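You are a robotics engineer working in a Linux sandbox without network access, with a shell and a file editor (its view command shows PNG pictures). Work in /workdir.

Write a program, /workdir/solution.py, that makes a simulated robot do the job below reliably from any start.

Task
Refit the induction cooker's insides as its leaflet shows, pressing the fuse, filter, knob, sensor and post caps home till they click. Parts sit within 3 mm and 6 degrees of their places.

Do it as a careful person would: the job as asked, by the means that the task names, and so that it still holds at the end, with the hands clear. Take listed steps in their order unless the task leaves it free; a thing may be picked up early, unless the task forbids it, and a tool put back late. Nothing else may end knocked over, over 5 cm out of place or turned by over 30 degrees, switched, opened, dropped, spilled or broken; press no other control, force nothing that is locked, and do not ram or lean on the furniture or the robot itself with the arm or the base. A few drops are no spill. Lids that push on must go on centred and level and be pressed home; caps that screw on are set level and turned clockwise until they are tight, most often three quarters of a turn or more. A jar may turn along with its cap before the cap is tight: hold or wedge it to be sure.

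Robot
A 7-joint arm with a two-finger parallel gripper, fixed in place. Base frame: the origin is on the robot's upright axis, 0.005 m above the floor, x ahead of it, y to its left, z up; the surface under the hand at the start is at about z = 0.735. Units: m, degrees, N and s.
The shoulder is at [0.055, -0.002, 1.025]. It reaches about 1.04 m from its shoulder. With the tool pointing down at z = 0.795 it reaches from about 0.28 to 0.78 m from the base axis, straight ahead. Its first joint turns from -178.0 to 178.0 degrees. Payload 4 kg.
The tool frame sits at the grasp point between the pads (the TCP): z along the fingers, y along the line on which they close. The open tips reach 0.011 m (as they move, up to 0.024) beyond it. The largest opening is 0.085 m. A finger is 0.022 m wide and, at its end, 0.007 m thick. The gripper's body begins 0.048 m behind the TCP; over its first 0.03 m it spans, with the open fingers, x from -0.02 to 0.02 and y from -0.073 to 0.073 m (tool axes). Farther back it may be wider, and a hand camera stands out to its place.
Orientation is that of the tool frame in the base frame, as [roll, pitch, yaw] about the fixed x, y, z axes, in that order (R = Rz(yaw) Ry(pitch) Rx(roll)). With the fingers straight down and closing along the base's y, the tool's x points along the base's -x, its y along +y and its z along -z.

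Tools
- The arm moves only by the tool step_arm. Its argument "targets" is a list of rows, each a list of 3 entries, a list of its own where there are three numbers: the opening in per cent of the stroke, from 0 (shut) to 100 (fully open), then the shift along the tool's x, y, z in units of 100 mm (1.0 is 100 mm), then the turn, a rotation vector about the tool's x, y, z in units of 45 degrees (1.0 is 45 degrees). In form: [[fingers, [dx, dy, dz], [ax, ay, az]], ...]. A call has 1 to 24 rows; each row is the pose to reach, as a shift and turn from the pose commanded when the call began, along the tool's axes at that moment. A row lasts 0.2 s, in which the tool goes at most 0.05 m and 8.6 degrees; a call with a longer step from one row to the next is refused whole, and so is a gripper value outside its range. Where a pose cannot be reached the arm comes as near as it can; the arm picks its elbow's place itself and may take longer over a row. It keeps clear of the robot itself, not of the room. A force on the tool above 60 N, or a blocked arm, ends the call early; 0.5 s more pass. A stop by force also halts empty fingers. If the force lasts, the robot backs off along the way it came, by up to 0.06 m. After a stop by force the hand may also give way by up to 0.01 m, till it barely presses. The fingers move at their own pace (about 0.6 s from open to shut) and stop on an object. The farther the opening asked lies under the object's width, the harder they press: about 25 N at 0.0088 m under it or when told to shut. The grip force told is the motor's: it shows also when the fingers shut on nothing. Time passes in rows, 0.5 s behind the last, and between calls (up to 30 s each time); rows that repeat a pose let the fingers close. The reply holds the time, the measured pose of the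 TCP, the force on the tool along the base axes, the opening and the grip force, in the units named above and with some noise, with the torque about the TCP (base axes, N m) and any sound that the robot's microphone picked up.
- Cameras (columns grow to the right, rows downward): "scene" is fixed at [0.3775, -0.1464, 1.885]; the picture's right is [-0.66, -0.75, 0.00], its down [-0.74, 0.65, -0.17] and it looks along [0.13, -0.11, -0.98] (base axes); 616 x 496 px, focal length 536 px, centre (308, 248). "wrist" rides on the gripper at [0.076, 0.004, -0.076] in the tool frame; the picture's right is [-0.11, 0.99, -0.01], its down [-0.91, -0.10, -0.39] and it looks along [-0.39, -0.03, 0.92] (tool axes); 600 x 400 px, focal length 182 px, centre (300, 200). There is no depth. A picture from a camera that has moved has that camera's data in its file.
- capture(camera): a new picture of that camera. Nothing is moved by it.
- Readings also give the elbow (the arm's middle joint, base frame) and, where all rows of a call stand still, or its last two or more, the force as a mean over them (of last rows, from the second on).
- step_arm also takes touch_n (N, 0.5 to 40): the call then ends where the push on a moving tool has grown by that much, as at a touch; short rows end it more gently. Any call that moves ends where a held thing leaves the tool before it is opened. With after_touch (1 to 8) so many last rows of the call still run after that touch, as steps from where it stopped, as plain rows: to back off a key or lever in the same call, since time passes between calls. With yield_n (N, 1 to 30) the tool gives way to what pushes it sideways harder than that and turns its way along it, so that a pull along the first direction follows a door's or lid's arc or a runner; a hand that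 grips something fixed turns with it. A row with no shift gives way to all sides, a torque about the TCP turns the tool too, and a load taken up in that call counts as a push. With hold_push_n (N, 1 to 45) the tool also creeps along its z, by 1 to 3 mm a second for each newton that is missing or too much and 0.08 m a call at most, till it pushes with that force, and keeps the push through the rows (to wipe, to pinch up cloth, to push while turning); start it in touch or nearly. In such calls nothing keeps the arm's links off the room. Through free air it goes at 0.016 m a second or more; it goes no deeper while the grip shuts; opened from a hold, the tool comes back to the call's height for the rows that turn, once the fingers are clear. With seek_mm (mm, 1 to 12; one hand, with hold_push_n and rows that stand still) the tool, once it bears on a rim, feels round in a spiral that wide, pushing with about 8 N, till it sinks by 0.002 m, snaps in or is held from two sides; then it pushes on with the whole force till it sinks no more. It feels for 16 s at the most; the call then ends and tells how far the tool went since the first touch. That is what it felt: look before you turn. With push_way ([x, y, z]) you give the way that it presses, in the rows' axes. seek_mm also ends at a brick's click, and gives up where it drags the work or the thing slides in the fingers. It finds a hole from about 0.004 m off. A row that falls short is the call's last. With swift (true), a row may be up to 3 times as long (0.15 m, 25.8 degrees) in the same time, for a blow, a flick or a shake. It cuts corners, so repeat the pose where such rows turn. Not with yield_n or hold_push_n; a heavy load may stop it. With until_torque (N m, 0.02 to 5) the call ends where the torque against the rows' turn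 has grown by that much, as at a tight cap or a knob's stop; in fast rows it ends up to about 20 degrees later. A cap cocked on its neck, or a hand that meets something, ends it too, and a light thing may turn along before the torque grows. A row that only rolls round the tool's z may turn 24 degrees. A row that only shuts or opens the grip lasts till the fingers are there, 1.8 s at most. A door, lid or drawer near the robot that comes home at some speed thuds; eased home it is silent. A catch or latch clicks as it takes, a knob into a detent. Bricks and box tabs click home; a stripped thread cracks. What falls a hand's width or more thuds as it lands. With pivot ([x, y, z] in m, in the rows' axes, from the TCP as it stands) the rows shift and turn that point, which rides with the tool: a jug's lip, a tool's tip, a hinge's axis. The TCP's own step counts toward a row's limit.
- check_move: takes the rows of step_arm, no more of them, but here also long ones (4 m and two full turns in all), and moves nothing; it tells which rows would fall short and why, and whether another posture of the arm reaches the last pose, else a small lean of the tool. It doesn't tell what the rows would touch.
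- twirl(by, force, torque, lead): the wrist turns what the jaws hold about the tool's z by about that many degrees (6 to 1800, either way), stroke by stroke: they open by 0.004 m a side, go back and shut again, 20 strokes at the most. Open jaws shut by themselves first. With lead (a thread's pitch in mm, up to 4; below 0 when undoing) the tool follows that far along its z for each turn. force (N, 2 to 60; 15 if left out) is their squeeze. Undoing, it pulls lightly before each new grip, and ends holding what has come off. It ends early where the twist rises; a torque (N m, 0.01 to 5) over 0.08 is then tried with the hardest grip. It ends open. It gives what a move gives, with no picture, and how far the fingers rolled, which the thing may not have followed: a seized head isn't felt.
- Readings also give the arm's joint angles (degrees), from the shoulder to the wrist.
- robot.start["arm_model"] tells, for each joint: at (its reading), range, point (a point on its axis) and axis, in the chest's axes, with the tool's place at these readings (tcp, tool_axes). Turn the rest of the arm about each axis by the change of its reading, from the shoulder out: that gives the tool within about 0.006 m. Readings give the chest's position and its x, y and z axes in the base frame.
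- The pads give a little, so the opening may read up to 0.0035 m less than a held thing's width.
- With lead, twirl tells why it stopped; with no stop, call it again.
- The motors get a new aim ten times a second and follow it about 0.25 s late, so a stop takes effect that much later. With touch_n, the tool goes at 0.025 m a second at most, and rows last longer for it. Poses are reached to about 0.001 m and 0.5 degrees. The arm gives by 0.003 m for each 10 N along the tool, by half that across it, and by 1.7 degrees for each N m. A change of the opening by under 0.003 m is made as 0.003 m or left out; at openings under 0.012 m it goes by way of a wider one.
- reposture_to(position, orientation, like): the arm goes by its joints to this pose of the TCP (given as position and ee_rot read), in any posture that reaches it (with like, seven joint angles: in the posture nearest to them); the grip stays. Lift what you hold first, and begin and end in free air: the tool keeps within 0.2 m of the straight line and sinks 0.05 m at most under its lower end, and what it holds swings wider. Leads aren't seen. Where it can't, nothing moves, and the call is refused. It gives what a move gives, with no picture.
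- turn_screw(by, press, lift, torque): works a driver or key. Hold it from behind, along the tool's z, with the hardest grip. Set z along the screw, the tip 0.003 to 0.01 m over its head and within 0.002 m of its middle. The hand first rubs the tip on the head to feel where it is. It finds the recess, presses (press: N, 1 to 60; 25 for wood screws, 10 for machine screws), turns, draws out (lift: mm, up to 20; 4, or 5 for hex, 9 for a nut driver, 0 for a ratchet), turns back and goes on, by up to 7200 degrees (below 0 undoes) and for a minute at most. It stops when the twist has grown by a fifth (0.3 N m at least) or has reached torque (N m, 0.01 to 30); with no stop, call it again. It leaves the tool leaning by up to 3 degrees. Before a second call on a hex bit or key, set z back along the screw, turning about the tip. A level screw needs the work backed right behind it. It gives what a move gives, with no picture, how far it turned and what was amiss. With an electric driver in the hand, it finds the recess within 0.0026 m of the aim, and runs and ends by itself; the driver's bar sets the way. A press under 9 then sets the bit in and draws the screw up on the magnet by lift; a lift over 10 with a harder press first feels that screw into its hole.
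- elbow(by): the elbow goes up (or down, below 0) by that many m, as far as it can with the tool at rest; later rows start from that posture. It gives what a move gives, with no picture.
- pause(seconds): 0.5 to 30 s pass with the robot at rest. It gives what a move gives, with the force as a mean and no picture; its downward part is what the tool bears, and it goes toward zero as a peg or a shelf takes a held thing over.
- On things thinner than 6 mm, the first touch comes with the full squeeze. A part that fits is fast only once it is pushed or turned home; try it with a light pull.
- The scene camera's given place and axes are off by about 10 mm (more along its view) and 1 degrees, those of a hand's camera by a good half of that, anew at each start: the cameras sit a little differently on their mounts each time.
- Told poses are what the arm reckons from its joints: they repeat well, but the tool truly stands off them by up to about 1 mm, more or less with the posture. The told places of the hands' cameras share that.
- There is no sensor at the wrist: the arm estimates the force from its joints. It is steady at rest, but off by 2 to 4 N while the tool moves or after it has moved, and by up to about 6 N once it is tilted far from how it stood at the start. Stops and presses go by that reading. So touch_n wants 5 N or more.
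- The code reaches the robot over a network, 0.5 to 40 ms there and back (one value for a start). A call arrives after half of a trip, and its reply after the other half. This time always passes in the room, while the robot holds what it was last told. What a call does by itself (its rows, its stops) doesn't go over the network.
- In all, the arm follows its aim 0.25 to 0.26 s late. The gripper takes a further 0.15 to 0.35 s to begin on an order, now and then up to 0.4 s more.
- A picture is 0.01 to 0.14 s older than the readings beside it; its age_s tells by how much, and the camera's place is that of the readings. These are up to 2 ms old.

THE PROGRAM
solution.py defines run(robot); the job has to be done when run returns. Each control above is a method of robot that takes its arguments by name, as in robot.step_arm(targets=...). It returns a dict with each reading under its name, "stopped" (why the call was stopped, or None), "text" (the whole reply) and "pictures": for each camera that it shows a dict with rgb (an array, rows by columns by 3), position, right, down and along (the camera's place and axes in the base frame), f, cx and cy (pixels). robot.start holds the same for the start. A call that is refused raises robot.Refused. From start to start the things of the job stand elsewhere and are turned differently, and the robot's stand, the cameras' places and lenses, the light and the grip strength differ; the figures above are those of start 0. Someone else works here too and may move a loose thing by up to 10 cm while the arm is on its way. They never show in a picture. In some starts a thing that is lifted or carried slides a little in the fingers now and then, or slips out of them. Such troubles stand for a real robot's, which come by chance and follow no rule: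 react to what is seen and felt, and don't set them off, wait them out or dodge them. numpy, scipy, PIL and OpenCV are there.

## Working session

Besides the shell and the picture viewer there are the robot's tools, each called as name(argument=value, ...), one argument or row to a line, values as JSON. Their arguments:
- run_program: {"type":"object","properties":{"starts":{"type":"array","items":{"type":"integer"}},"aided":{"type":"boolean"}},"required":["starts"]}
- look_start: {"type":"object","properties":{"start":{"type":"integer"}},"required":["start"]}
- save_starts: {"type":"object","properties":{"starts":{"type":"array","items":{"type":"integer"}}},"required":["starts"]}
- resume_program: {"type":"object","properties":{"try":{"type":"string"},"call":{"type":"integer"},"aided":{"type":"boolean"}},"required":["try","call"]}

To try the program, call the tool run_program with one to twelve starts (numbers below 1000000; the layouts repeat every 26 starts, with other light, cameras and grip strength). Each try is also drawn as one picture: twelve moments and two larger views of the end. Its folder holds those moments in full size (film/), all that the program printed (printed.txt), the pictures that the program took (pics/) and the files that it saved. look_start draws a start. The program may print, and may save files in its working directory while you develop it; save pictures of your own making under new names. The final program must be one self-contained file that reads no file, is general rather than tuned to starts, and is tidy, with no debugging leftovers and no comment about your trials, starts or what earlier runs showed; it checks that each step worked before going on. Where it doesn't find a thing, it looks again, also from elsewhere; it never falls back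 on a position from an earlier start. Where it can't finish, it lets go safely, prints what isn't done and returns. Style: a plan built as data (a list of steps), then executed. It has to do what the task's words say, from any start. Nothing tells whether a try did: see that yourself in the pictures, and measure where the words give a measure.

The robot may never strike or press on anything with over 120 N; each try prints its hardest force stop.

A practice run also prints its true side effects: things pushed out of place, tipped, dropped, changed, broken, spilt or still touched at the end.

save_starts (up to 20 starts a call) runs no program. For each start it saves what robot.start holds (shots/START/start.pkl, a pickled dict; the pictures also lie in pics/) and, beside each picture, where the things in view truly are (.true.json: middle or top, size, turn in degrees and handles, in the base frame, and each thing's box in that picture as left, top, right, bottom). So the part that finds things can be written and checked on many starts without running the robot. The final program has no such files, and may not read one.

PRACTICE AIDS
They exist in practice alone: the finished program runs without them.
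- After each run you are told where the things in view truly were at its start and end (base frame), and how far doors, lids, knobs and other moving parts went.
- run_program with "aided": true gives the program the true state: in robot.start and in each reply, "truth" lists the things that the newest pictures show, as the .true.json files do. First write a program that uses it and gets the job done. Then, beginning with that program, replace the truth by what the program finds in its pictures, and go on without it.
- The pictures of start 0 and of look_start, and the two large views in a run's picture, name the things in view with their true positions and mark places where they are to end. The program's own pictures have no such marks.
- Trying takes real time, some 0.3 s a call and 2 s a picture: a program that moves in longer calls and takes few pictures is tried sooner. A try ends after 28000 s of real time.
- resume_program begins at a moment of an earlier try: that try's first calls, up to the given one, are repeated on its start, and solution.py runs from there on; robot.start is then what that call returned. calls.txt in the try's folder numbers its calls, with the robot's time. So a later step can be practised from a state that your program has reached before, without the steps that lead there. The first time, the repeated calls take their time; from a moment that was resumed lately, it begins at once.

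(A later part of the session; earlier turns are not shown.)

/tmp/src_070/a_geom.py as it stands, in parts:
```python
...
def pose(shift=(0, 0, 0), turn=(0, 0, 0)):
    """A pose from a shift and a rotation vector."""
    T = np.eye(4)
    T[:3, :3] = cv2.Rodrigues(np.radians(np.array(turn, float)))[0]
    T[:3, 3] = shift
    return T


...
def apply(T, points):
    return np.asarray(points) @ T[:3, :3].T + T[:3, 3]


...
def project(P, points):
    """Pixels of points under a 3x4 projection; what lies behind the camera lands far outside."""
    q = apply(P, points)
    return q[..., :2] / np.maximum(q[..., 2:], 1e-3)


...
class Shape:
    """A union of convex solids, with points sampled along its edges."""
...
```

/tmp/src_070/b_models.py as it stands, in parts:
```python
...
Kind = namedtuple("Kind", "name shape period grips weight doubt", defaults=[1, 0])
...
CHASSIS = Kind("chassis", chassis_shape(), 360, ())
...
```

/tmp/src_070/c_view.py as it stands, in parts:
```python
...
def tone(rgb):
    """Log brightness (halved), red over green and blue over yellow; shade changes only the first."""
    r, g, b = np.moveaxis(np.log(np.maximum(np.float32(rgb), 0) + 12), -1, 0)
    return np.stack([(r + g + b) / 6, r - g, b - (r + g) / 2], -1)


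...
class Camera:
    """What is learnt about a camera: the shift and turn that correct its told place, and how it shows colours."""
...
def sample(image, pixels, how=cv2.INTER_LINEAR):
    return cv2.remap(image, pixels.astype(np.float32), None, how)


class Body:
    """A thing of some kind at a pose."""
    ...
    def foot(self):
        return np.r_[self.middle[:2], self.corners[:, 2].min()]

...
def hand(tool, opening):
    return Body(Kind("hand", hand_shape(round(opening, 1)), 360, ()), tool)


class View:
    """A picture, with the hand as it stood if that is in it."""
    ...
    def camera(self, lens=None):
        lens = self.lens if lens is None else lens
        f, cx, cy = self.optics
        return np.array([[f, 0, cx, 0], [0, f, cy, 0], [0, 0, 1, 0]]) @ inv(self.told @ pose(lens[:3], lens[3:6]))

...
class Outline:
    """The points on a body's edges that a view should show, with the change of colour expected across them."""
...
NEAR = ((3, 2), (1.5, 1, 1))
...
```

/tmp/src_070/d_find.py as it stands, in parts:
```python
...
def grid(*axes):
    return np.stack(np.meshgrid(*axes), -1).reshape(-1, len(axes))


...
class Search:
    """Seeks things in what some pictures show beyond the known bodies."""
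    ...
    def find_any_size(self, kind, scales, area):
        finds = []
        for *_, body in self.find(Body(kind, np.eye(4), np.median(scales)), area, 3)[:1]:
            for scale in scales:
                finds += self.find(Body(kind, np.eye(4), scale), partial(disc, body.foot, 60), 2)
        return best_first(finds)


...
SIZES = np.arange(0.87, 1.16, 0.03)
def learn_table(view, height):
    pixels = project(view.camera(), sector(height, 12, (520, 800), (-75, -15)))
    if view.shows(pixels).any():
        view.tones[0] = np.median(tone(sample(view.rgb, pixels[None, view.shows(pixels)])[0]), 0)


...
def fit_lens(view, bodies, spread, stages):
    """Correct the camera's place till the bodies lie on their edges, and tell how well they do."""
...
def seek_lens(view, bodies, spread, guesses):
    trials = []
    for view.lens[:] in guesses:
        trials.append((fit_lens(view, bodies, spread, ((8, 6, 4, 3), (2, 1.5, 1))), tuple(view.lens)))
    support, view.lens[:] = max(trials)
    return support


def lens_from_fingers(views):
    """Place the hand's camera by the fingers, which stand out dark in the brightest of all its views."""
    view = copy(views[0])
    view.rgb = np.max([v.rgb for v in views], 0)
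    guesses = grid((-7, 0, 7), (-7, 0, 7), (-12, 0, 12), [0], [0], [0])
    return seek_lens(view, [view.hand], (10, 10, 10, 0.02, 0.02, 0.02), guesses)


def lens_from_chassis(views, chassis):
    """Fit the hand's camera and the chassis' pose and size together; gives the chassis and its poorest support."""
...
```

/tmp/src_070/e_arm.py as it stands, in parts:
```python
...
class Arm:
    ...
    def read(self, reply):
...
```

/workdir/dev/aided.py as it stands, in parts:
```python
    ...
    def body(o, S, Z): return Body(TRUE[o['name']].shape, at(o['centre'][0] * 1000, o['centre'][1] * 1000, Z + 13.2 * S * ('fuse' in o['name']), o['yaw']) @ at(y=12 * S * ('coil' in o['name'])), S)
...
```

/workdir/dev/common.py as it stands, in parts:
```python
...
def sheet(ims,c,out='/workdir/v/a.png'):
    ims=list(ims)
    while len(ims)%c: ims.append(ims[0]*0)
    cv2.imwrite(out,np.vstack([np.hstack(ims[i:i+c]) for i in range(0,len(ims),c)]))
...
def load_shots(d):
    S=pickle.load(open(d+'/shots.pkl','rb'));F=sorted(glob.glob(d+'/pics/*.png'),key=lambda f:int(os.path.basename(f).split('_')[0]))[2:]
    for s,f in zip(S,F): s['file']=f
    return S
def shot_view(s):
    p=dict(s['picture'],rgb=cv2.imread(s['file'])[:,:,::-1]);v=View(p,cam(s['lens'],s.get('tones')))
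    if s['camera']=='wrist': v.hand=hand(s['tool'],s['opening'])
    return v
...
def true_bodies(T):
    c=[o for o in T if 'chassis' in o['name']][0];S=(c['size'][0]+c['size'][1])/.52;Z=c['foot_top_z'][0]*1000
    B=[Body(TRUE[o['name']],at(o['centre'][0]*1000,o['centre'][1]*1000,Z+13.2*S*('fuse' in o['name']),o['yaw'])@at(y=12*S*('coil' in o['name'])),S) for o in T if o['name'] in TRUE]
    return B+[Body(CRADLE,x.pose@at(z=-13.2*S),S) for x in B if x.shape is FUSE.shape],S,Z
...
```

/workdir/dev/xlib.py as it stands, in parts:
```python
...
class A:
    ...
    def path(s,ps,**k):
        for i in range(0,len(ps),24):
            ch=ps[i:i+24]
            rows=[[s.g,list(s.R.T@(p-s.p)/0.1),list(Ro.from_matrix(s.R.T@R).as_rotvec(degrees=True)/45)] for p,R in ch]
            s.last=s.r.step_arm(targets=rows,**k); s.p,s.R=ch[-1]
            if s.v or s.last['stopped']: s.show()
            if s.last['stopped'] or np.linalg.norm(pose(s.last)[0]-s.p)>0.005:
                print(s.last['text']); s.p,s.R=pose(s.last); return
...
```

```bash
cd /workdir && export OMP_NUM_THREADS=1; cat > /tmp/a.py <<'EOF'
exec(open('/workdir/dev/common.py').read())
S=load_shots('runs/075_start78108')
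print([o for o in S[0]['truth'] if 'chassis' in o['name']])
B,sc,Z=true_bodies(S[0]['truth']); print(sc,Z)
print([(s['call'],s['camera'],s['picture']['f'],s['picture'].get('age_s')) for s in S[:10]])
print(S[1]['picture'], (inv(S[1]['tool'])@shot_view(S[1]).told))
sheet([cv2.imread(s['file']) for s in S[1:7]],3)
EOF
python3 /tmp/a.py; sed -n '/^def calibration/,/^def lens_from_known/p' src/d_find.py; grep -n "SIZES" src/*.py
```

```text
[{'name': 'cooker chassis', 'centre': [0.512, -0.401, 0.764], 'size': [0.252, 0.294, 0.063], 'yaw': -123.0, 'tilt': 0, 'foot_top_z': [0.733, 0.796]}]
1.05 733.0
[(3, 'scene', 633.1, 0.058), (7, 'wrist', 165.7, 0.017), (10, 'wrist', 165.7, 0.018), (13, 'wrist', 165.7, 0.014), (16, 'wrist', 165.7, 0.02), (19, 'wrist', 165.7, 0.039), (22, 'wrist', 165.7, 0.045), (25, 'scene', 633.1, 0.106), (30, 'wrist', 165.7, 0.037), (34, 'wrist', 165.7, 0.019)]
{'position': array([ 0.5 , -0.41,  1.  ]), 'right': array([0.39, 0.92, 0.02]), 'down': array([ 0.84, -0.36,  0.42]), 'along': array([ 0.39, -0.15, -0.91]), 'f': 165.7, 'cx': 300.0, 'cy': 200.0, 'age_s': 0.017} [[ -0.01  -0.91  -0.42  75.08]
 [  1.    -0.02   0.01  -7.1 ]
 [ -0.01  -0.42   0.91 -73.04]
 [  0.     0.     0.     1.  ]]
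src/d_find.py:281:SIZES = np.arange(0.87, 1.16, 0.03)
src/d_find.py:347:            for find in Search([view]).find_any_size(CHASSIS, SIZES, area)[:1]:
src/f_job.py:394:        finds = Search([view]).find_any_size(CHASSIS, SIZES, partial(sector, bench.table))
```

View /workdir/v/a.png

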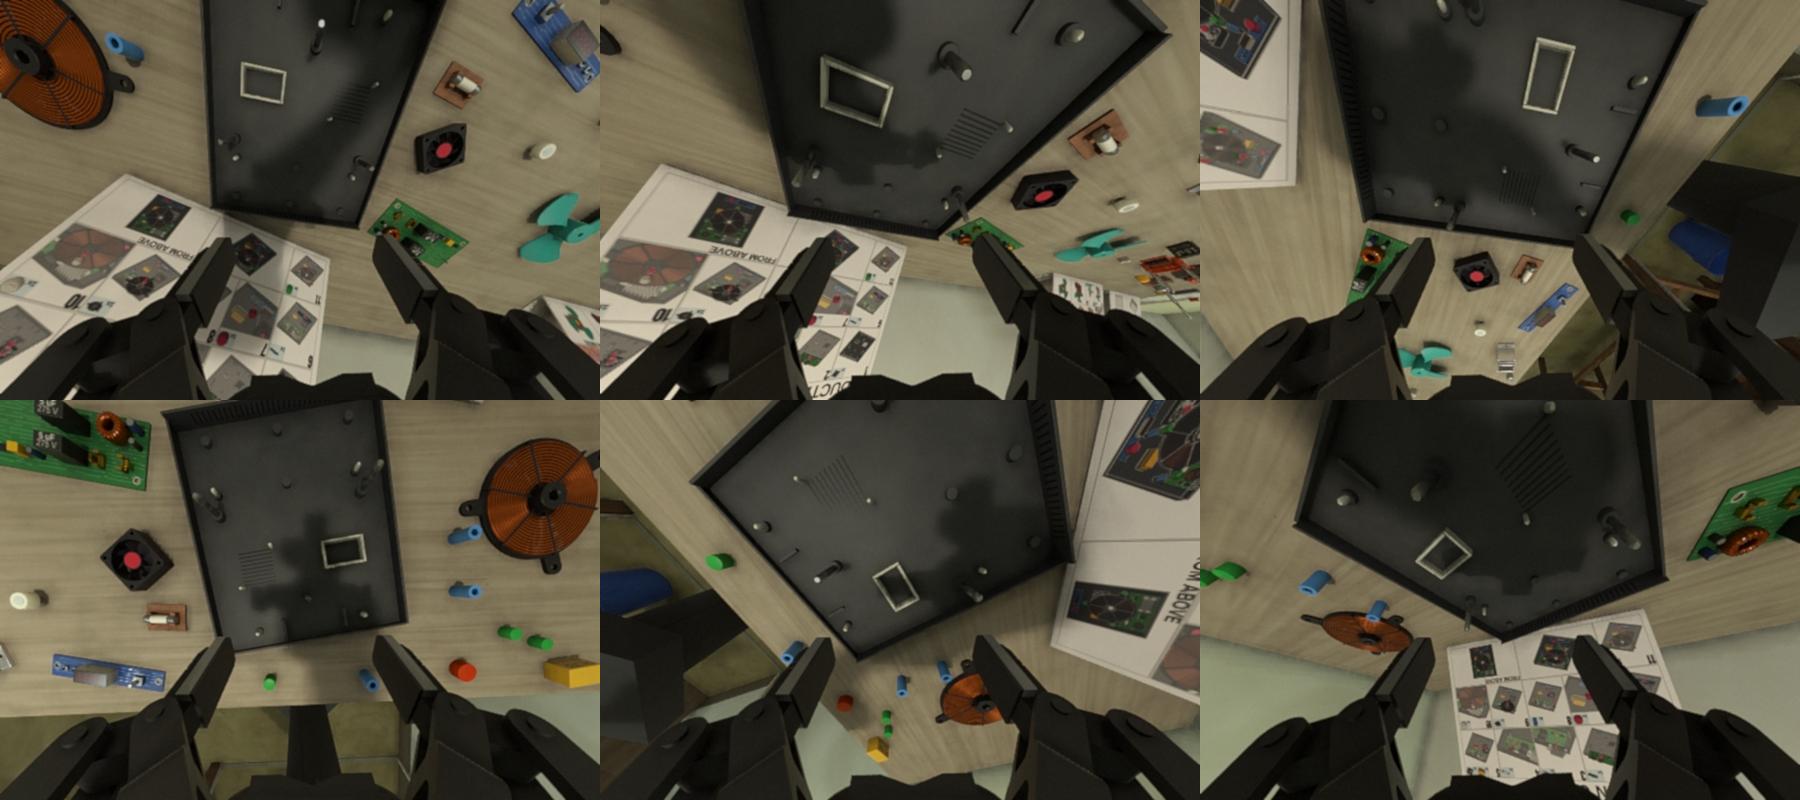

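```bash
cd /workdir && sed -n '278,361p' src/d_find.py; grep -h "calibration" runs/06*/log.txt | awk '{print $NF}' | sort -n | tail -300 | awk 'NR%15==0' | tr '\n' ' '; for d in runs/06*_start*; do [ -f $d/log.txt ] && grep -h "calibration" $d/log.txt | awk -v d=$d '{if($NF>m)m=$NF} END{if(m)printf "%s ", m}'; done
```

```text
# ---------------------------------------------------------------- calibration

LENS_SPREAD = np.array([7, 7, 10, 0.6, 0.6, 0.6])
SIZES = np.arange(0.87, 1.16, 0.03)


def learn_table(view, height):
    pixels = project(view.camera(), sector(height, 12, (520, 800), (-75, -15)))
    if view.shows(pixels).any():
        view.tones[0] = np.median(tone(sample(view.rgb, pixels[None, view.shows(pixels)])[0]), 0)


def learn_cast(view, bodies):
    """Take the camera's colour cast from the light and the dark faces of known bodies."""
    backdrop = Backdrop(view, bodies)
    known, light = backdrop.background[..., 3] < 1e4, backdrop.background[..., 0] > 2.4
    casts = [np.median(backdrop.unexplained[faces], 0) for faces in (known & light, known & ~light) if faces.any()]
    view.tones[1:] += np.mean(casts or [0], 0) * np.array([0.5, 1, 1])


def fit_lens(view, bodies, spread, stages):
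    """Correct the camera's place till the bodies lie on their edges, and tell how well they do."""
    for windows in stages:
        outlines = [Outline(body, view, [b for b in bodies if b is not body], 3) for body in bodies]
        view.lens[:], _, support = fit_edges(outlines, lambda x: [view.camera(x) @ b.frame for b in bodies],
                                             view.lens, spread, windows)
    return share(support)


def seek_lens(view, bodies, spread, guesses):
    trials = []
    for view.lens[:] in guesses:
        trials.append((fit_lens(view, bodies, spread, ((8, 6, 4, 3), (2, 1.5, 1))), tuple(view.lens)))
    support, view.lens[:] = max(trials)
    return support


def lens_from_fingers(views):
    """Place the hand's camera by the fingers, which stand out dark in the brightest of all its views."""
    view = copy(views[0])
    view.rgb = np.max([v.rgb for v in views], 0)
    guesses = grid((-7, 0, 7), (-7, 0, 7), (-12, 0, 12), [0], [0], [0])
    return seek_lens(view, [view.hand], (10, 10, 10, 0.02, 0.02, 0.02), guesses)


def lens_from_chassis(views, chassis):
    """Fit the hand's camera and the chassis' pose and size together; gives the chassis and its poorest support."""
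    lens = views[0].lens

    def changed(x):
        return Body(CHASSIS, chassis.pose @ pose(x[6:9], x[9:12]), chassis.scale + x[12] / 100)

    def cameras(x):
        return [v.camera(x[:6]) @ b.frame for v in views for b in (changed(x), v.hand)]

    for windows in ((8, 6, 4), (5, 4, 3), (3, 2, 2), (1.5, 1, 1)):
        outlines = [Outline(b, v, pitch=pitch) for v in views for b, pitch in ((chassis, 1.5), (v.hand, 6))]
        x, _, support = fit_edges(outlines, cameras, np.r_[lens, np.zeros(7)],
                                  np.r_[LENS_SPREAD, 20, 20, 20, 0.05, 0.05, 5, 5], windows)
        lens[:], chassis = x[:6], changed(x)
    return chassis, min(share([s]) for s in support[::2])


def measure_chassis(views, area):
    """The chassis on which the hand's views agree best, and its support; the hand's camera is placed to suit it."""
    best = None, 0, views[0].lens.copy()
    for view in views:
        if best[1] < 0.5:
            lens_from_fingers(views)
            for find in Search([view]).find_any_size(CHASSIS, SIZES, area)[:1]:
                trial = *lens_from_chassis(views, find.body), view.lens.copy()
                note('calibration', view.lens, trial[0].pose[:3, 3], turn_of(trial[0].pose), trial[0].scale, trial[1])
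                best = trial if trial[1] > best[1] else best
    chassis, support, views[0].lens[:] = best
    return chassis, support


def lens_from_known(view, chassis):
    """Place the fixed camera by the chassis, whose true pose is known."""
    scales = chassis.scale * np.arange(0.94, 1.07, 0.03)
    finds = Search([view]).find_any_size(CHASSIS, scales, partial(disc, chassis.foot, 90))
    shifts = [apply(inv(view.told) @ chassis.frame @ inv(find.body.frame), view.eye) for find in finds[:4]]
    guesses = [np.zeros(6)] + [np.r_[shift, 0, 0, 0] for shift in shifts if norm(shift) < 120]
    return seek_lens(view, [chassis], 2 * LENS_SPREAD, guesses)
0.186 0.456 0.602 0.682 0.542 0.667 0.616 0.683 0.656 0.623 0.552 0.514 0.693 0.630 0.418 0.646 0.604 0.429 0.456 0.651 0.417 0.472 0.693 0.666 0.562 0.571 0.456 0.690 0.729 0.602 0.589 0.625 0.467 0.676 0.538 0.549 0.531 0.625 0.582 0.608 0.519 0.604 0.682 0.540 
```

```bash
cd /workdir && export OMP_NUM_THREADS=1; nproc; cat runs/071_start78108/pics/$(ls runs/071_start78108/pics | grep wrist.json | head -1); ls runs/071_start78108/pics | head -20 | tr '\n' ' '; cat > /tmp/a.py <<'EOF'
exec(open('/workdir/dev/common.py').read())
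S=load_shots('runs/075_start78108')
B,sc,Z=true_bodies(S[0]['truth'])
C=Camera()
views=[View(dict(s['picture'],rgb=cv2.imread(s['file'])[:,:,::-1]),C,hand(s['tool'],s['opening'])) for s in S[1:7]]
learn_table(views[0],740)
print(lens_from_fingers(views),C.lens); l0=C.lens.copy()
ch=[b for b in B if b.kind is CHASSIS][0]
for v in views:
    f=Search([v]).find_any_size(CHASSIS,SIZES,partial(disc,np.r_[ch.foot[:2],740],140))[0]; print('find',f.body.pose[:3,3],f.body.scale,f.score)
for ds in (-.06,-.04,-.02,0,.02,.04):
    C.lens[:]=l0
    c,s=lens_from_chassis(views,Body(CHASSIS,ch.pose,ch.scale+ds)); print(ds,C.lens,c.pose[:3,3],c.scale,s)
EOF
python3 /tmp/a.py
```

```text
1
{"position": [0.4458, -0.1618, 1.0735], "right": [0.0104, 0.9998, 0.0142], "down": [0.9098, -0.0155, 0.4149], "along": [0.415, 0.0086, -0.9098], "f": 165.7, "cx": 300.0, "cy": 200.0, "age_s": 0.041}000_scene.json 000_scene.png 000_wrist.json 000_wrist.png 004_scene.json 004_scene.png 009_wrist.json 009_wrist.png 013_wrist.json 013_wrist.png 016_wrist.json 016_wrist.png 020_wrist.json 020_wrist.png 024_wrist.json 024_wrist.png 028_wrist.json 028_wrist.png 032_scene.json 032_scene.png 0.20049457637182355 [ 4.59  7.9   0.44  0.01  0.   -0.  ]
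find [ 475.83 -376.26  740.07] 1.0500000000000003 0.5080175268320242
find [ 509.58 -399.33  739.95] 1.0500000000000003 0.8552514761471981
find [ 509.55 -399.19  740.04] 1.02 0.5512564675378367
find [ 510.62 -400.39  740.05] 1.0500000000000003 0.9869042960145803
find [ 513.56 -401.36  740.19] 1.0500000000000003 0.9675147773382408
find [ 512.19 -397.51  739.91] 1.0500000000000003 0.758593807977749
-0.06 [ 4.42  7.75  0.5  -0.08 -0.11 -0.13] [ 512.74 -400.69  734.49] 1.0795314872365824 0.40522246293741265
-0.04 [ 4.42  7.75  0.5  -0.08 -0.11 -0.13] [ 512.74 -400.69  734.49] 1.0795330516779238 0.4050694270723451
-0.02 [ 4.41  7.75  0.5  -0.08 -0.11 -0.14] [ 512.74 -400.69  734.49] 1.079504900961172 0.40556928659103464
0 [ 4.41  7.75  0.5  -0.08 -0.11 -0.14] [ 512.74 -400.69  734.49] 1.0795266721094143 0.40555757264639364
0.02 [ 4.41  7.75  0.5  -0.08 -0.11 -0.13] [ 512.74 -400.69  734.49] 1.0795142511590263 0.40581587185485596
0.04 [ 4.42  7.76  0.5  -0.08 -0.11 -0.13] [ 512.74 -400.69  734.49] 1.0795203110237994 0.40599821527278945
```

```bash
cd /workdir && export OMP_NUM_THREADS=1; cat > /tmp/a.py <<'EOF'
exec(open('/workdir/dev/common.py').read())
S=load_shots('runs/075_start78108')
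B,sc,Z=true_bodies(S[0]['truth'])
C=Camera()
views=[View(dict(s['picture'],rgb=cv2.imread(s['file'])[:,:,::-1]),C,hand(s['tool'],s['opening'])) for s in S[1:7]]
learn_table(views[0],740)
print(lens_from_fingers(views),C.lens); l0=C.lens.copy()
ch=[b for b in B if b.kind is CHASSIS][0]
c,s=lens_from_chassis(views,ch)
def ov(v,bs,rgb=None):
    im=cv2.resize((255*((v.rgb if rgb is None else rgb)[:,:,::-1]/255)**.55).astype(np.uint8),None,fx=1.6,fy=1.6,interpolation=cv2.INTER_CUBIC)
    for b in bs:
        o=Outline(b,v)
        for u in project(v.camera()@b.frame,o.points): im[int((u[1]+.5)*1.6),int((u[0]+.5)*1.6)]=(0,255,255)
    return im
sheet([ov(views[k],[c,views[k].hand]) for k in (0,3,4)]+[ov(views[0],[views[0].hand],np.max([v.rgb for v in views],0))],2)
EOF
python3 /tmp/a.py
```

```text
0.20049457637182355 [ 4.59  7.9   0.44  0.01  0.   -0.  ]
```

View /workdir/v/a.png

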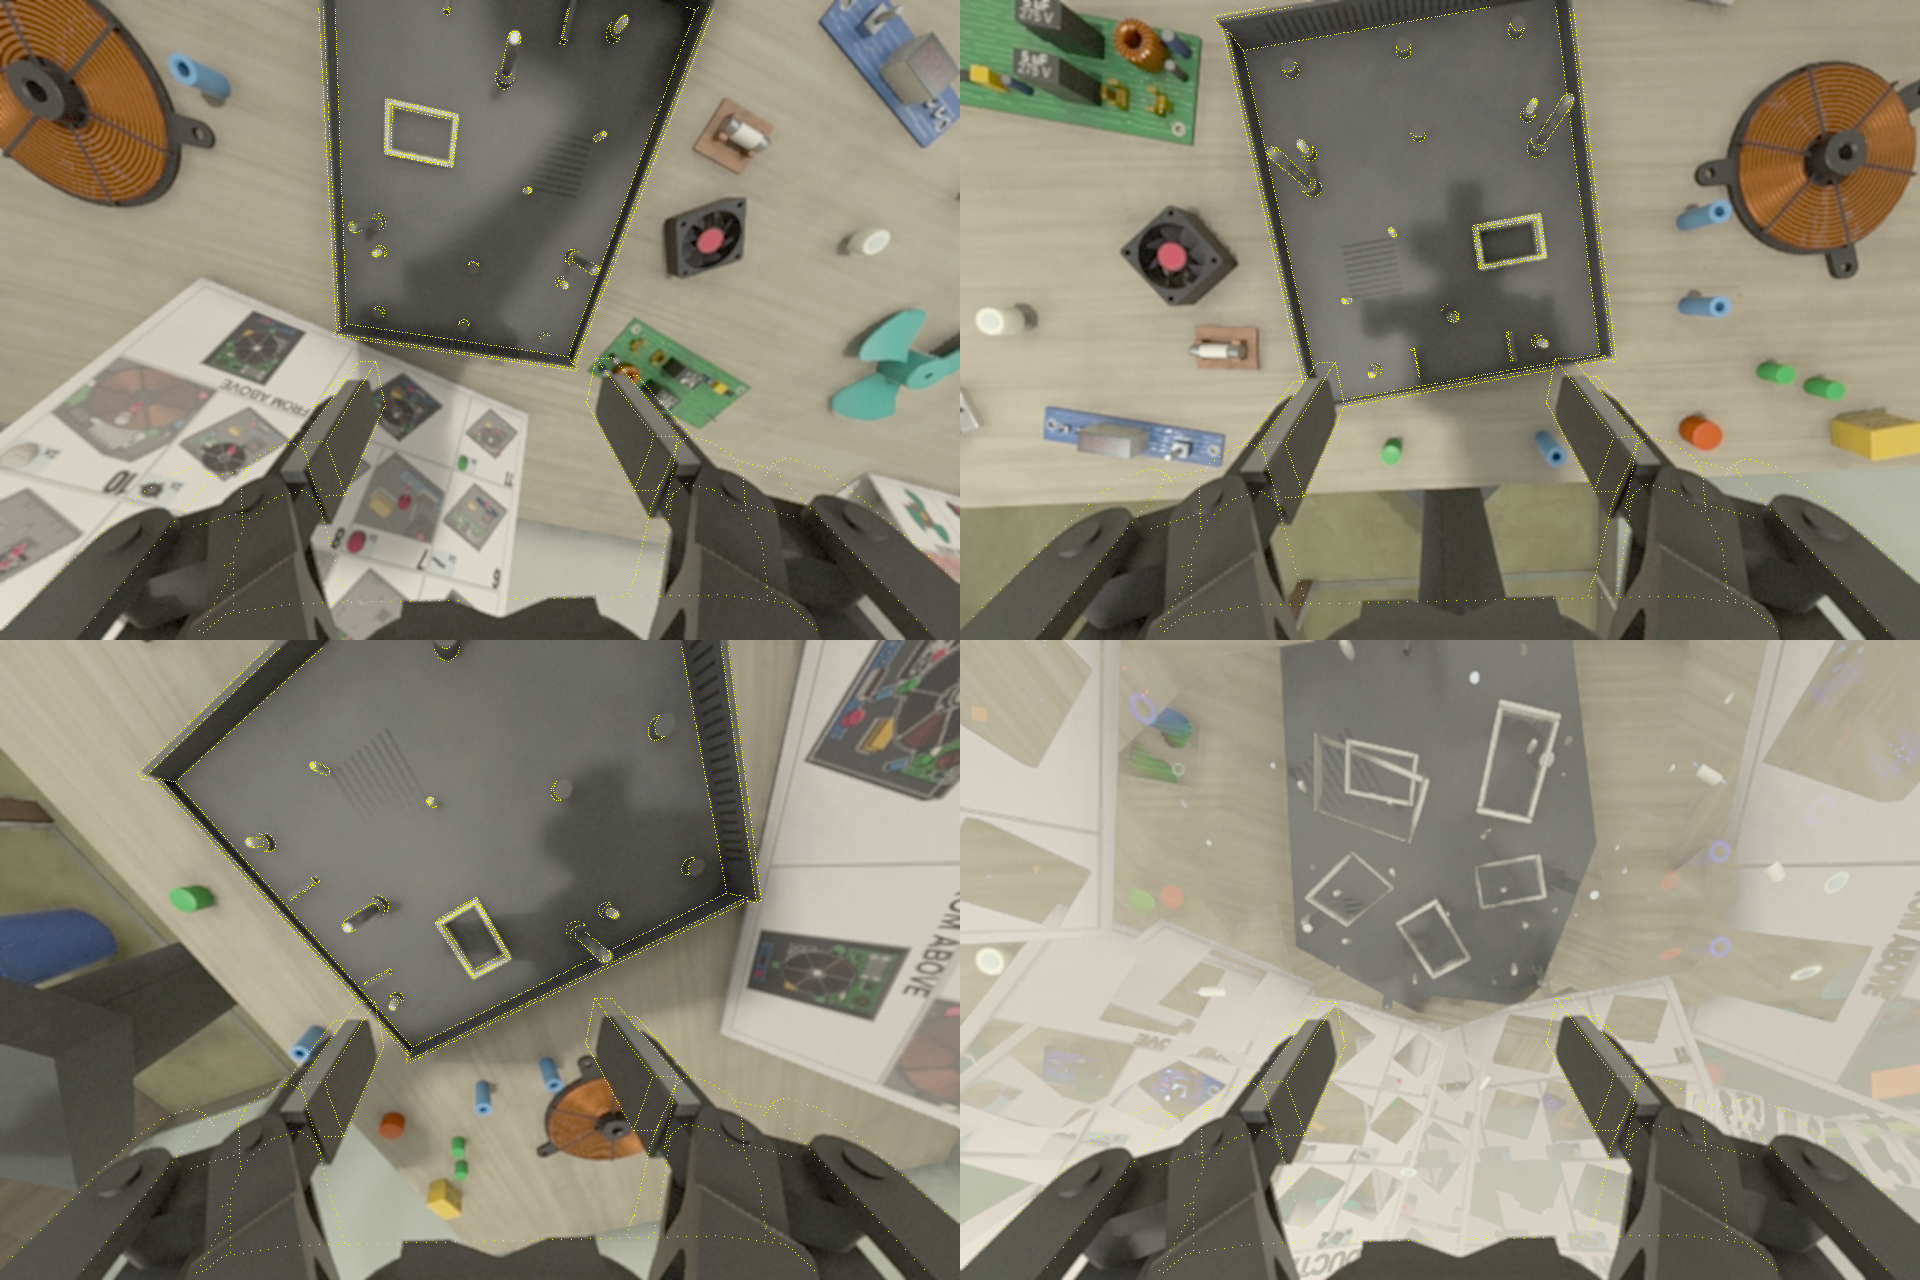

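```bash
cd /workdir && export OMP_NUM_THREADS=1; sed -n '/^def fingertip/,/^Kind\|^Grip/p' src/b_models.py; sed -n '/^class Shape/,$p' src/a_geom.py | head -70; cat > /tmp/a.py <<'EOF'
exec(open('/workdir/dev/common.py').read())
S=load_shots('runs/075_start78108')
B,sc,Z=true_bodies(S[0]['truth'])
C=Camera()
views=[View(dict(s['picture'],rgb=cv2.imread(s['file'])[:,:,::-1]),C,hand(s['tool'],s['opening'])) for s in S[1:7]]
print([s['opening'] for s in S[1:7]])
learn_table(views[0],740)
view=copy(views[0]);view.rgb=np.max([v.rgb for v in views],0)
R=[]
for g in grid((-7, 0, 7), (-7, 0, 7), (-12, 0, 12), [0], [0], [0]):
    s=seek_lens(view,[view.hand],(10,10,10,.02,.02,.02),[g]);R.append((round(s,3),*np.round(C.lens[:3],1),*g[:3]))
for r in sorted(R)[::-1][:14]: print(np.array(r))
ch=[b for b in B if b.kind is CHASSIS][0]
EOF
python3 /tmp/a.py
```

```text
def fingertip(opening):
    """How far the fingers reach beyond the TCP."""
    return np.sqrt(57.5 ** 2 - (opening / 2 - 5.7) ** 2) - 33.3


def plate(outline, half_width):
    """A piece of the gripper with this outline in the tool's y and z."""
    return moved(turned(y=90) @ at(yaw=90), prism(np.array(outline), -half_width, half_width, "black"))


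def link(a, b, half_width, r=6):
    way = heading(b - a)
    return plate(np.vstack([arc(*b, r, way - 90, way + 90, 5), arc(*a, r, way + 90, way + 270, 5)]), half_width)


@lru_cache(100)
def hand_shape(opening):
    y, z = opening / 2, fingertip(opening)
    swing = heading((y - 5.7, z + 33.3)) - 57.3
    root, inner, outer, drive = np.array([(13, -77.9), (y + 7.9, z - 44.5), (y + 25.8, z - 50.6), (30.6, -83.9)])
    knuckle = arc(*drive, 32.1, swing, swing, 1)[0]
    finger = (plate([(y, z), (y, z - 37.2), (y + 6.6, z - 37.2), (y + 6.6, z)], 11)
              + plate([(y + 6, z - 6.9), (y + 6, z - 40), (y + 13.4, z - 40), (y + 13.1, z - 6.9)], 7.5)
              + link(inner, outer, 7.5) + link(inner, root, 12.2) + link(root + 0.66 * (inner - root), root, 17)
              + link(outer, knuckle, 12) + link(drive, knuckle, 10, 8))
    palm = [box(0, 0, 60, 76, -90, -63, "black", 16), rod(0, 0, 42, -150, -90, "black", n=12),
            rod(0, 0, 50, -350, -150, "black", n=12)]
    cameras = [box(80, 0, 56, 56, -110, -52, "black"), box(55, 0, 60, 100, -200, -110, "black")]
    return Shape(finger + moved(at(yaw=180), *finger) + palm + cameras)


# ---------------------------------------------------------------- the job

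# A grip: its middle, the lowest height for the fingertips, the direction they close in, the width they hold,
# and the least lean of the hand (upright pads could jam between the fuse's end caps).
Grip = namedtuple("Grip", "x y z yaw width lean", defaults=[0])
class Shape:
    """A union of convex solids, with points sampled along its edges."""

    def __init__(self, solids, spacing=1.0):
        self.solids, self.spacing = solids, spacing
        self.planes, edges = [], []
        for bottom, top, _ in solids:
            up = unit(np.cross(bottom, np.roll(bottom, -1, 0)).sum(0))
            is_mark = np.allclose(bottom, top)
            top = top + up * 0.02 * is_mark
            sides = unit(np.cross(np.roll(bottom, -1, 0) - bottom, top - bottom))
            self.planes.append(np.c_[np.vstack([sides, up, -up]),
                                     np.r_[(sides * bottom).sum(1), up @ top[0], -up @ bottom[0]]])
            for k in range(len(bottom)):
                edges.append((top[k - 1], top[k], up, up if is_mark else sides[k - 1]))
                if not is_mark:
                    edges.append((bottom[k - 1], bottom[k], -up, sides[k - 1]))
                    edges.append((bottom[k], top[k], sides[k - 1], sides[k]))
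        edges = np.array(edges)
        lengths = norm(edges[:, 1] - edges[:, 0], axis=1)
        along = np.interp(np.arange(spacing / 2, lengths.sum(), spacing), np.r_[0, lengths.cumsum()],
                          np.arange(len(lengths) + 1))
        first, last, self.face_a, self.face_b = edges[np.minimum(along.astype(int), len(edges) - 1)].swapaxes(0, 1)
        self.points = first + (last - first) * (along % 1)[:, None]
        self.tangents = unit(last - first)
        self.creased = abs((self.face_a * self.face_b).sum(1) - 0.9) > 0.09999
        self.rank = np.arange(len(along)) * 0.618034 % 1
        self.sparse = self.points[::max(1, round(2 / spacing))]
        corners = [np.vstack(s[:2]) for s in solids]
        self.boxes = np.array([(c.min(0), c.max(0)) for c in corners])
        self.centres = np.array([c.mean(0) for c in corners])
        self.radii = np.array([norm(c - c.mean(0), axis=1).max() for c in corners])
        self.corners = np.vstack(corners)
        self.low, self.high = self.corners.min(0), self.corners.max(0)
        self.middle = (self.low + self.high) / 2

    def cast(self, eye, rays):
        """The first hit of each ray eye + t * ray: its t, the solid's number (-1: none) and the face's normal."""
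        depth, solid, normal = np.full(len(rays), np.inf), np.full(len(rays), -1), np.zeros((len(rays), 3))
        to_centre = self.centres - eye
        near = (to_centre @ unit(rays).T) ** 2 > ((to_centre ** 2).sum(1) - self.radii ** 2)[:, None]
        for k in np.flatnonzero(near.any(1)):
            index, planes = np.flatnonzero(near[k]), self.planes[k]
            slope = rays[index] @ planes[:, :3].T + 1e-12
            t = (planes[:, 3] - planes[:, :3] @ eye) / slope
            entries = np.where(slope < 0, t, 0)
            enter = entries.max(1)
            hit = (enter > 0) & (enter < np.where(slope > 0, t, np.inf).min(1)) & (enter < depth[index])
            index = index[hit]
            depth[index], solid[index], normal[index] = enter[hit], k, planes[entries[hit].argmax(1), :3]
        return depth, solid, normal

    def gap(self, points, limit):
        """How far the nearest of the points stays from the shape (below 0: inside), up to limit."""
        points = points[((points > self.low - limit) & (points < self.high + limit)).all(1)]
        near = ((points > self.boxes[:, :1] - limit) & (points < self.boxes[:, 1:] + limit)).all(2)
        return min([limit] + [(points[inside] @ planes[:, :3].T - planes[:, 3]).max(1).min()
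                              for planes, inside in zip(self.planes, near) if inside.any()])
[85.0, 85.0, 85.0, 85.0, 85.0, 85.0]
[0.2 4.6 7.9 0.4 7.  7.  0. ]
[0.19 8.8  1.2  1.2  7.   0.   0.  ]
[ 0.17 -1.1   0.9   0.2   0.    0.    0.  ]
[ 0.17 -0.2   7.6  12.4   0.    7.   12.  ]
[ 0.17  0.2   1.4  11.2   0.    0.   12.  ]
[ 0.16  7.4   5.9  10.7   7.    7.   12.  ]
[ 0.15  6.9   0.    9.6   7.    0.   12.  ]
[  0.14   7.2   -5.8  -10.2    7.    -7.   -12.  ]
[ 0.13 -6.1   1.   12.7  -7.    0.   12.  ]
[  0.13  -1.3    1.4  -10.3    0.     0.   -12.  ]
[ 0.13 -6.   -9.2  11.7  -7.   -7.   12.  ]
[ 0.13 -6.8  -5.3   0.6  -7.   -7.    0.  ]
[ 0.13 -6.3  -2.1  -1.6  -7.    0.    0.  ]
[ 0.13 -0.   -6.3  -0.5   0.   -7.    0.  ]
```

```bash
cd /workdir && export OMP_NUM_THREADS=1; cat > dev/calset.py <<'EOF'
exec(open('/workdir/dev/common.py').read())
def calset():
    out={}
    for d in sorted(glob.glob('/workdir/runs/0*_start*')):
        if not os.path.exists(d+'/shots.pkl') or int(os.path.basename(d)[:3])<20: continue
        try: S=load_shots(d)
        except Exception: continue
        if len(S)>8 and [s['camera'] for s in S[:8]]==['scene']+['wrist']*6+['scene'] and S[0]['call']<6 and all('file' in s for s in S[:8]) and 'scene' in S[0]['file'] and 'scene' in S[7]['file']:
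            k=int(d.split('start')[1]); f=f'/workdir/shots/{k}/pics/000_scene.true.json'
            T=json.load(open(f))['things'] if os.path.exists(f) else S[0].get('truth') or (out.get(k) or (0,None))[1]
            out[k]=(S[1:7],T)
    return out
def views_of(S):
    C=Camera(); V=[View(dict(s['picture'],rgb=cv2.imread(s['file'])[:,:,::-1]),C,hand(s['tool'],s['opening'])) for s in S]
    learn_table(V[0],740); return V
EOF
cat > /tmp/a.py <<'EOF'
exec(open('/workdir/dev/calset.py').read())
CS=calset(); pickle.dump(CS,open('/tmp/calset.pkl','wb')); print(len(CS),sum(t is not None for _,t in CS.values()))
for k in [78108]+list(CS)[:4]:
    views=views_of(CS[k][0]);view=copy(views[0]);view.rgb=np.max([v.rgb for v in views],0)
    so=view.hand.shape.solids
    tips=Body(Kind('tips',Shape(so[:2]+so[7:9]),360,()),view.hand.pose)
    R=[];t=time.time()
    for g in grid((-14,-7, 0, 7,14), (-14,-7, 0, 7,14), (-12, 0, 12), [0], [0], [0]):
        s=seek_lens(view,[tips],(10,10,10,.02,.02,.02),[g]);R.append((round(s,3),*np.round(view.lens[:3],1),*g[:3]))
    print(k,time.time()-t)
    for r in sorted(R)[::-1][:7]: print(np.array(r))
EOF
python3 /tmp/a.py
```

```text
91 51
78108 0.9416255950927734
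[0.34 4.5  7.7  0.1  7.   7.   0.  ]
[  0.32 -10.    -2.4  -15.2   -7.     0.   -12.  ]
[  0.28   4.2  -15.4   -1.7    7.   -14.     0.  ]
[ 0.28 -1.5  -3.   -0.5   0.   -7.    0.  ]
[ 0.27  1.2   8.5  14.3   0.    7.   12.  ]
[ 0.26  2.7   5.5  -0.7   0.    7.    0.  ]
[  0.26  15.5  -10.7  -12.5   14.   -14.   -12.  ]
25 0.8067445755004883
[ 0.57 -1.3   5.9  -1.4   0.    7.   12.  ]
[  0.57  -1.3    5.9   -1.4  -14.     0.   -12.  ]
[ 0.56 -1.3   5.9  -1.3   0.   14.   12.  ]
[ 0.56 -1.3   5.9  -1.3   0.   14.    0.  ]
[  0.56  -1.3    5.9   -1.3   -7.    14.   -12.  ]
[  0.56  -1.3    5.9   -1.3    0.    14.   -12.  ]
[ 0.56 -1.3   5.9  -1.3   0.    7.    0.  ]
32 0.9648911952972412
[ 0.57 -5.7  -2.8   1.3  -7.   -7.    0.  ]
[  0.57  -5.7   -2.8    1.3  -14.   -14.   -12.  ]
[ 0.57 -5.7  -2.8   1.3  -7.    0.    0.  ]
[  0.39  -6.    -0.2   -5.4   -7.     0.   -12.  ]
[ 0.37 -5.2  -5.5   8.4  -7.   -7.   12.  ]
[ 0.34 -6.6  -1.3   0.7  -7.    7.    0.  ]
[ 0.33 -6.3  -3.1   5.3  -7.    0.   12.  ]
43 0.7701001167297363
[  0.52  -0.9    2.4   -4.     7.    14.   -12.  ]
[ 0.52 -0.9   2.4  -4.1  -7.   14.    0.  ]
[  0.52  -0.9    2.4   -4.1    0.    14.   -12.  ]
[ 0.52 -0.9   2.4  -4.1   0.    7.    0.  ]
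[ 0.52 -0.9   2.4  -4.1  -7.    7.    0.  ]
[ 0.52 -0.9   2.4  -4.1   0.   14.    0.  ]
[ 0.52 -0.9   2.4  -4.1   0.    0.    0.  ]
44 0.8592700958251953
[ 0.55 -0.3  -5.8   9.1   0.    0.   12.  ]
[ 0.55 -0.3  -5.8   9.1   0.   -7.    0.  ]
[ 0.45 -0.3  -6.4  10.6   0.   -7.   12.  ]
[  0.42  -0.3   -7.    11.8    0.   -14.    12.  ]
[ 0.35 -0.3  -2.9   2.6   0.    0.    0.  ]
[ 0.28 -5.6  -9.4   2.5  -7.   -7.    0.  ]
[ 0.27 -0.4   0.5  -4.8   0.    7.    0.  ]
```

```bash
cd /workdir && export OMP_NUM_THREADS=1; cat > /tmp/a.py <<'EOF'
exec(open('/workdir/dev/calset.py').read())
CS=pickle.load(open('/tmp/calset.pkl','rb'))
ims=[]
for k in [78108]+list(CS)[:3]:
    views=views_of(CS[k][0]);view=copy(views[0]);view.rgb=np.max([v.rgb for v in views],0)
    so=view.hand.shape.solids
    tips=Body(Kind('tips',Shape(so[:2]+so[7:9]),360,()),view.hand.pose)
    t=time.time()
    o=Outline(tips,view,pitch=3)
    G=grid(*[np.arange(-30,31,2)]*2,np.arange(-39,40,3),[0],[0],[0])
    pts=apply(inv(view.told)@tips.frame,o.points[o.plain])[None]-G[:,None,:3]
    px=view.optics[0]*pts[...,:2]/pts[...,2:]+view.optics[1:]
    L=cv2.GaussianBlur(tone(view.rgb)[...,0],(0,0),1)
    ac=o.across[o.plain]*np.sign(o.contrast[o.plain,:1])
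    sc=(sample(L,px+2*ac)-sample(L,px-2*ac)).mean(1)
    print(k,time.time()-t,len(ac),len(o.points))
    for i in np.argsort(-sc)[:5]:
        s=seek_lens(view,[tips],(10,10,10,.02,.02,.02),[G[i]]); a=view.lens[:3].copy(); view.lens[:]=G[i]
        print(G[i,:3],round(sc[i],3),round(s,3),a,fit_lens(view,[tips],(10,10,10,.02,.02,.02),NEAR),view.lens[:3])
    view.lens[:]=G[sc.argmax()];fit_lens(view,[tips],(10,10,10,.02,.02,.02),NEAR)
    im=cv2.resize((255*(view.rgb[200:,120:480,::-1]/255)**.6).astype(np.uint8),None,fx=2.4,fy=2.4,interpolation=cv2.INTER_CUBIC)
    for u in project(view.camera()@tips.frame,Outline(tips,view).points)-(120,200):
        if 0<u[0]<359 and 0<u[1]<199: im[int((u[1]+.5)*2.4),int((u[0]+.5)*2.4)]=(0,0,255)
    ims.append(im)
sheet(ims,2)
EOF
python3 /tmp/a.py
```

```text
Traceback (most recent call last):
  File "/tmp/a.py", line 15, in <module>
    sc=(sample(L,px+2*ac)-sample(L,px-2*ac)).mean(1)
        ~~~~~~^^^^^^^^^^^
  File "/workdir/src/c_view.py", line 26, in sample
    return cv2.remap(image, pixels.astype(np.float32), None, how)
           ~~~~~~~~~^^^^^^^^^^^^^^^^^^^^^^^^^^^^^^^^^^^^^^^^^^^^^
cv2.error: OpenCV(4.12.0) /io/opencv/modules/imgproc/src/imgwarp.cpp:1703: error: (-215:Assertion failed) !_map1.empty() in function 'remap'
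```

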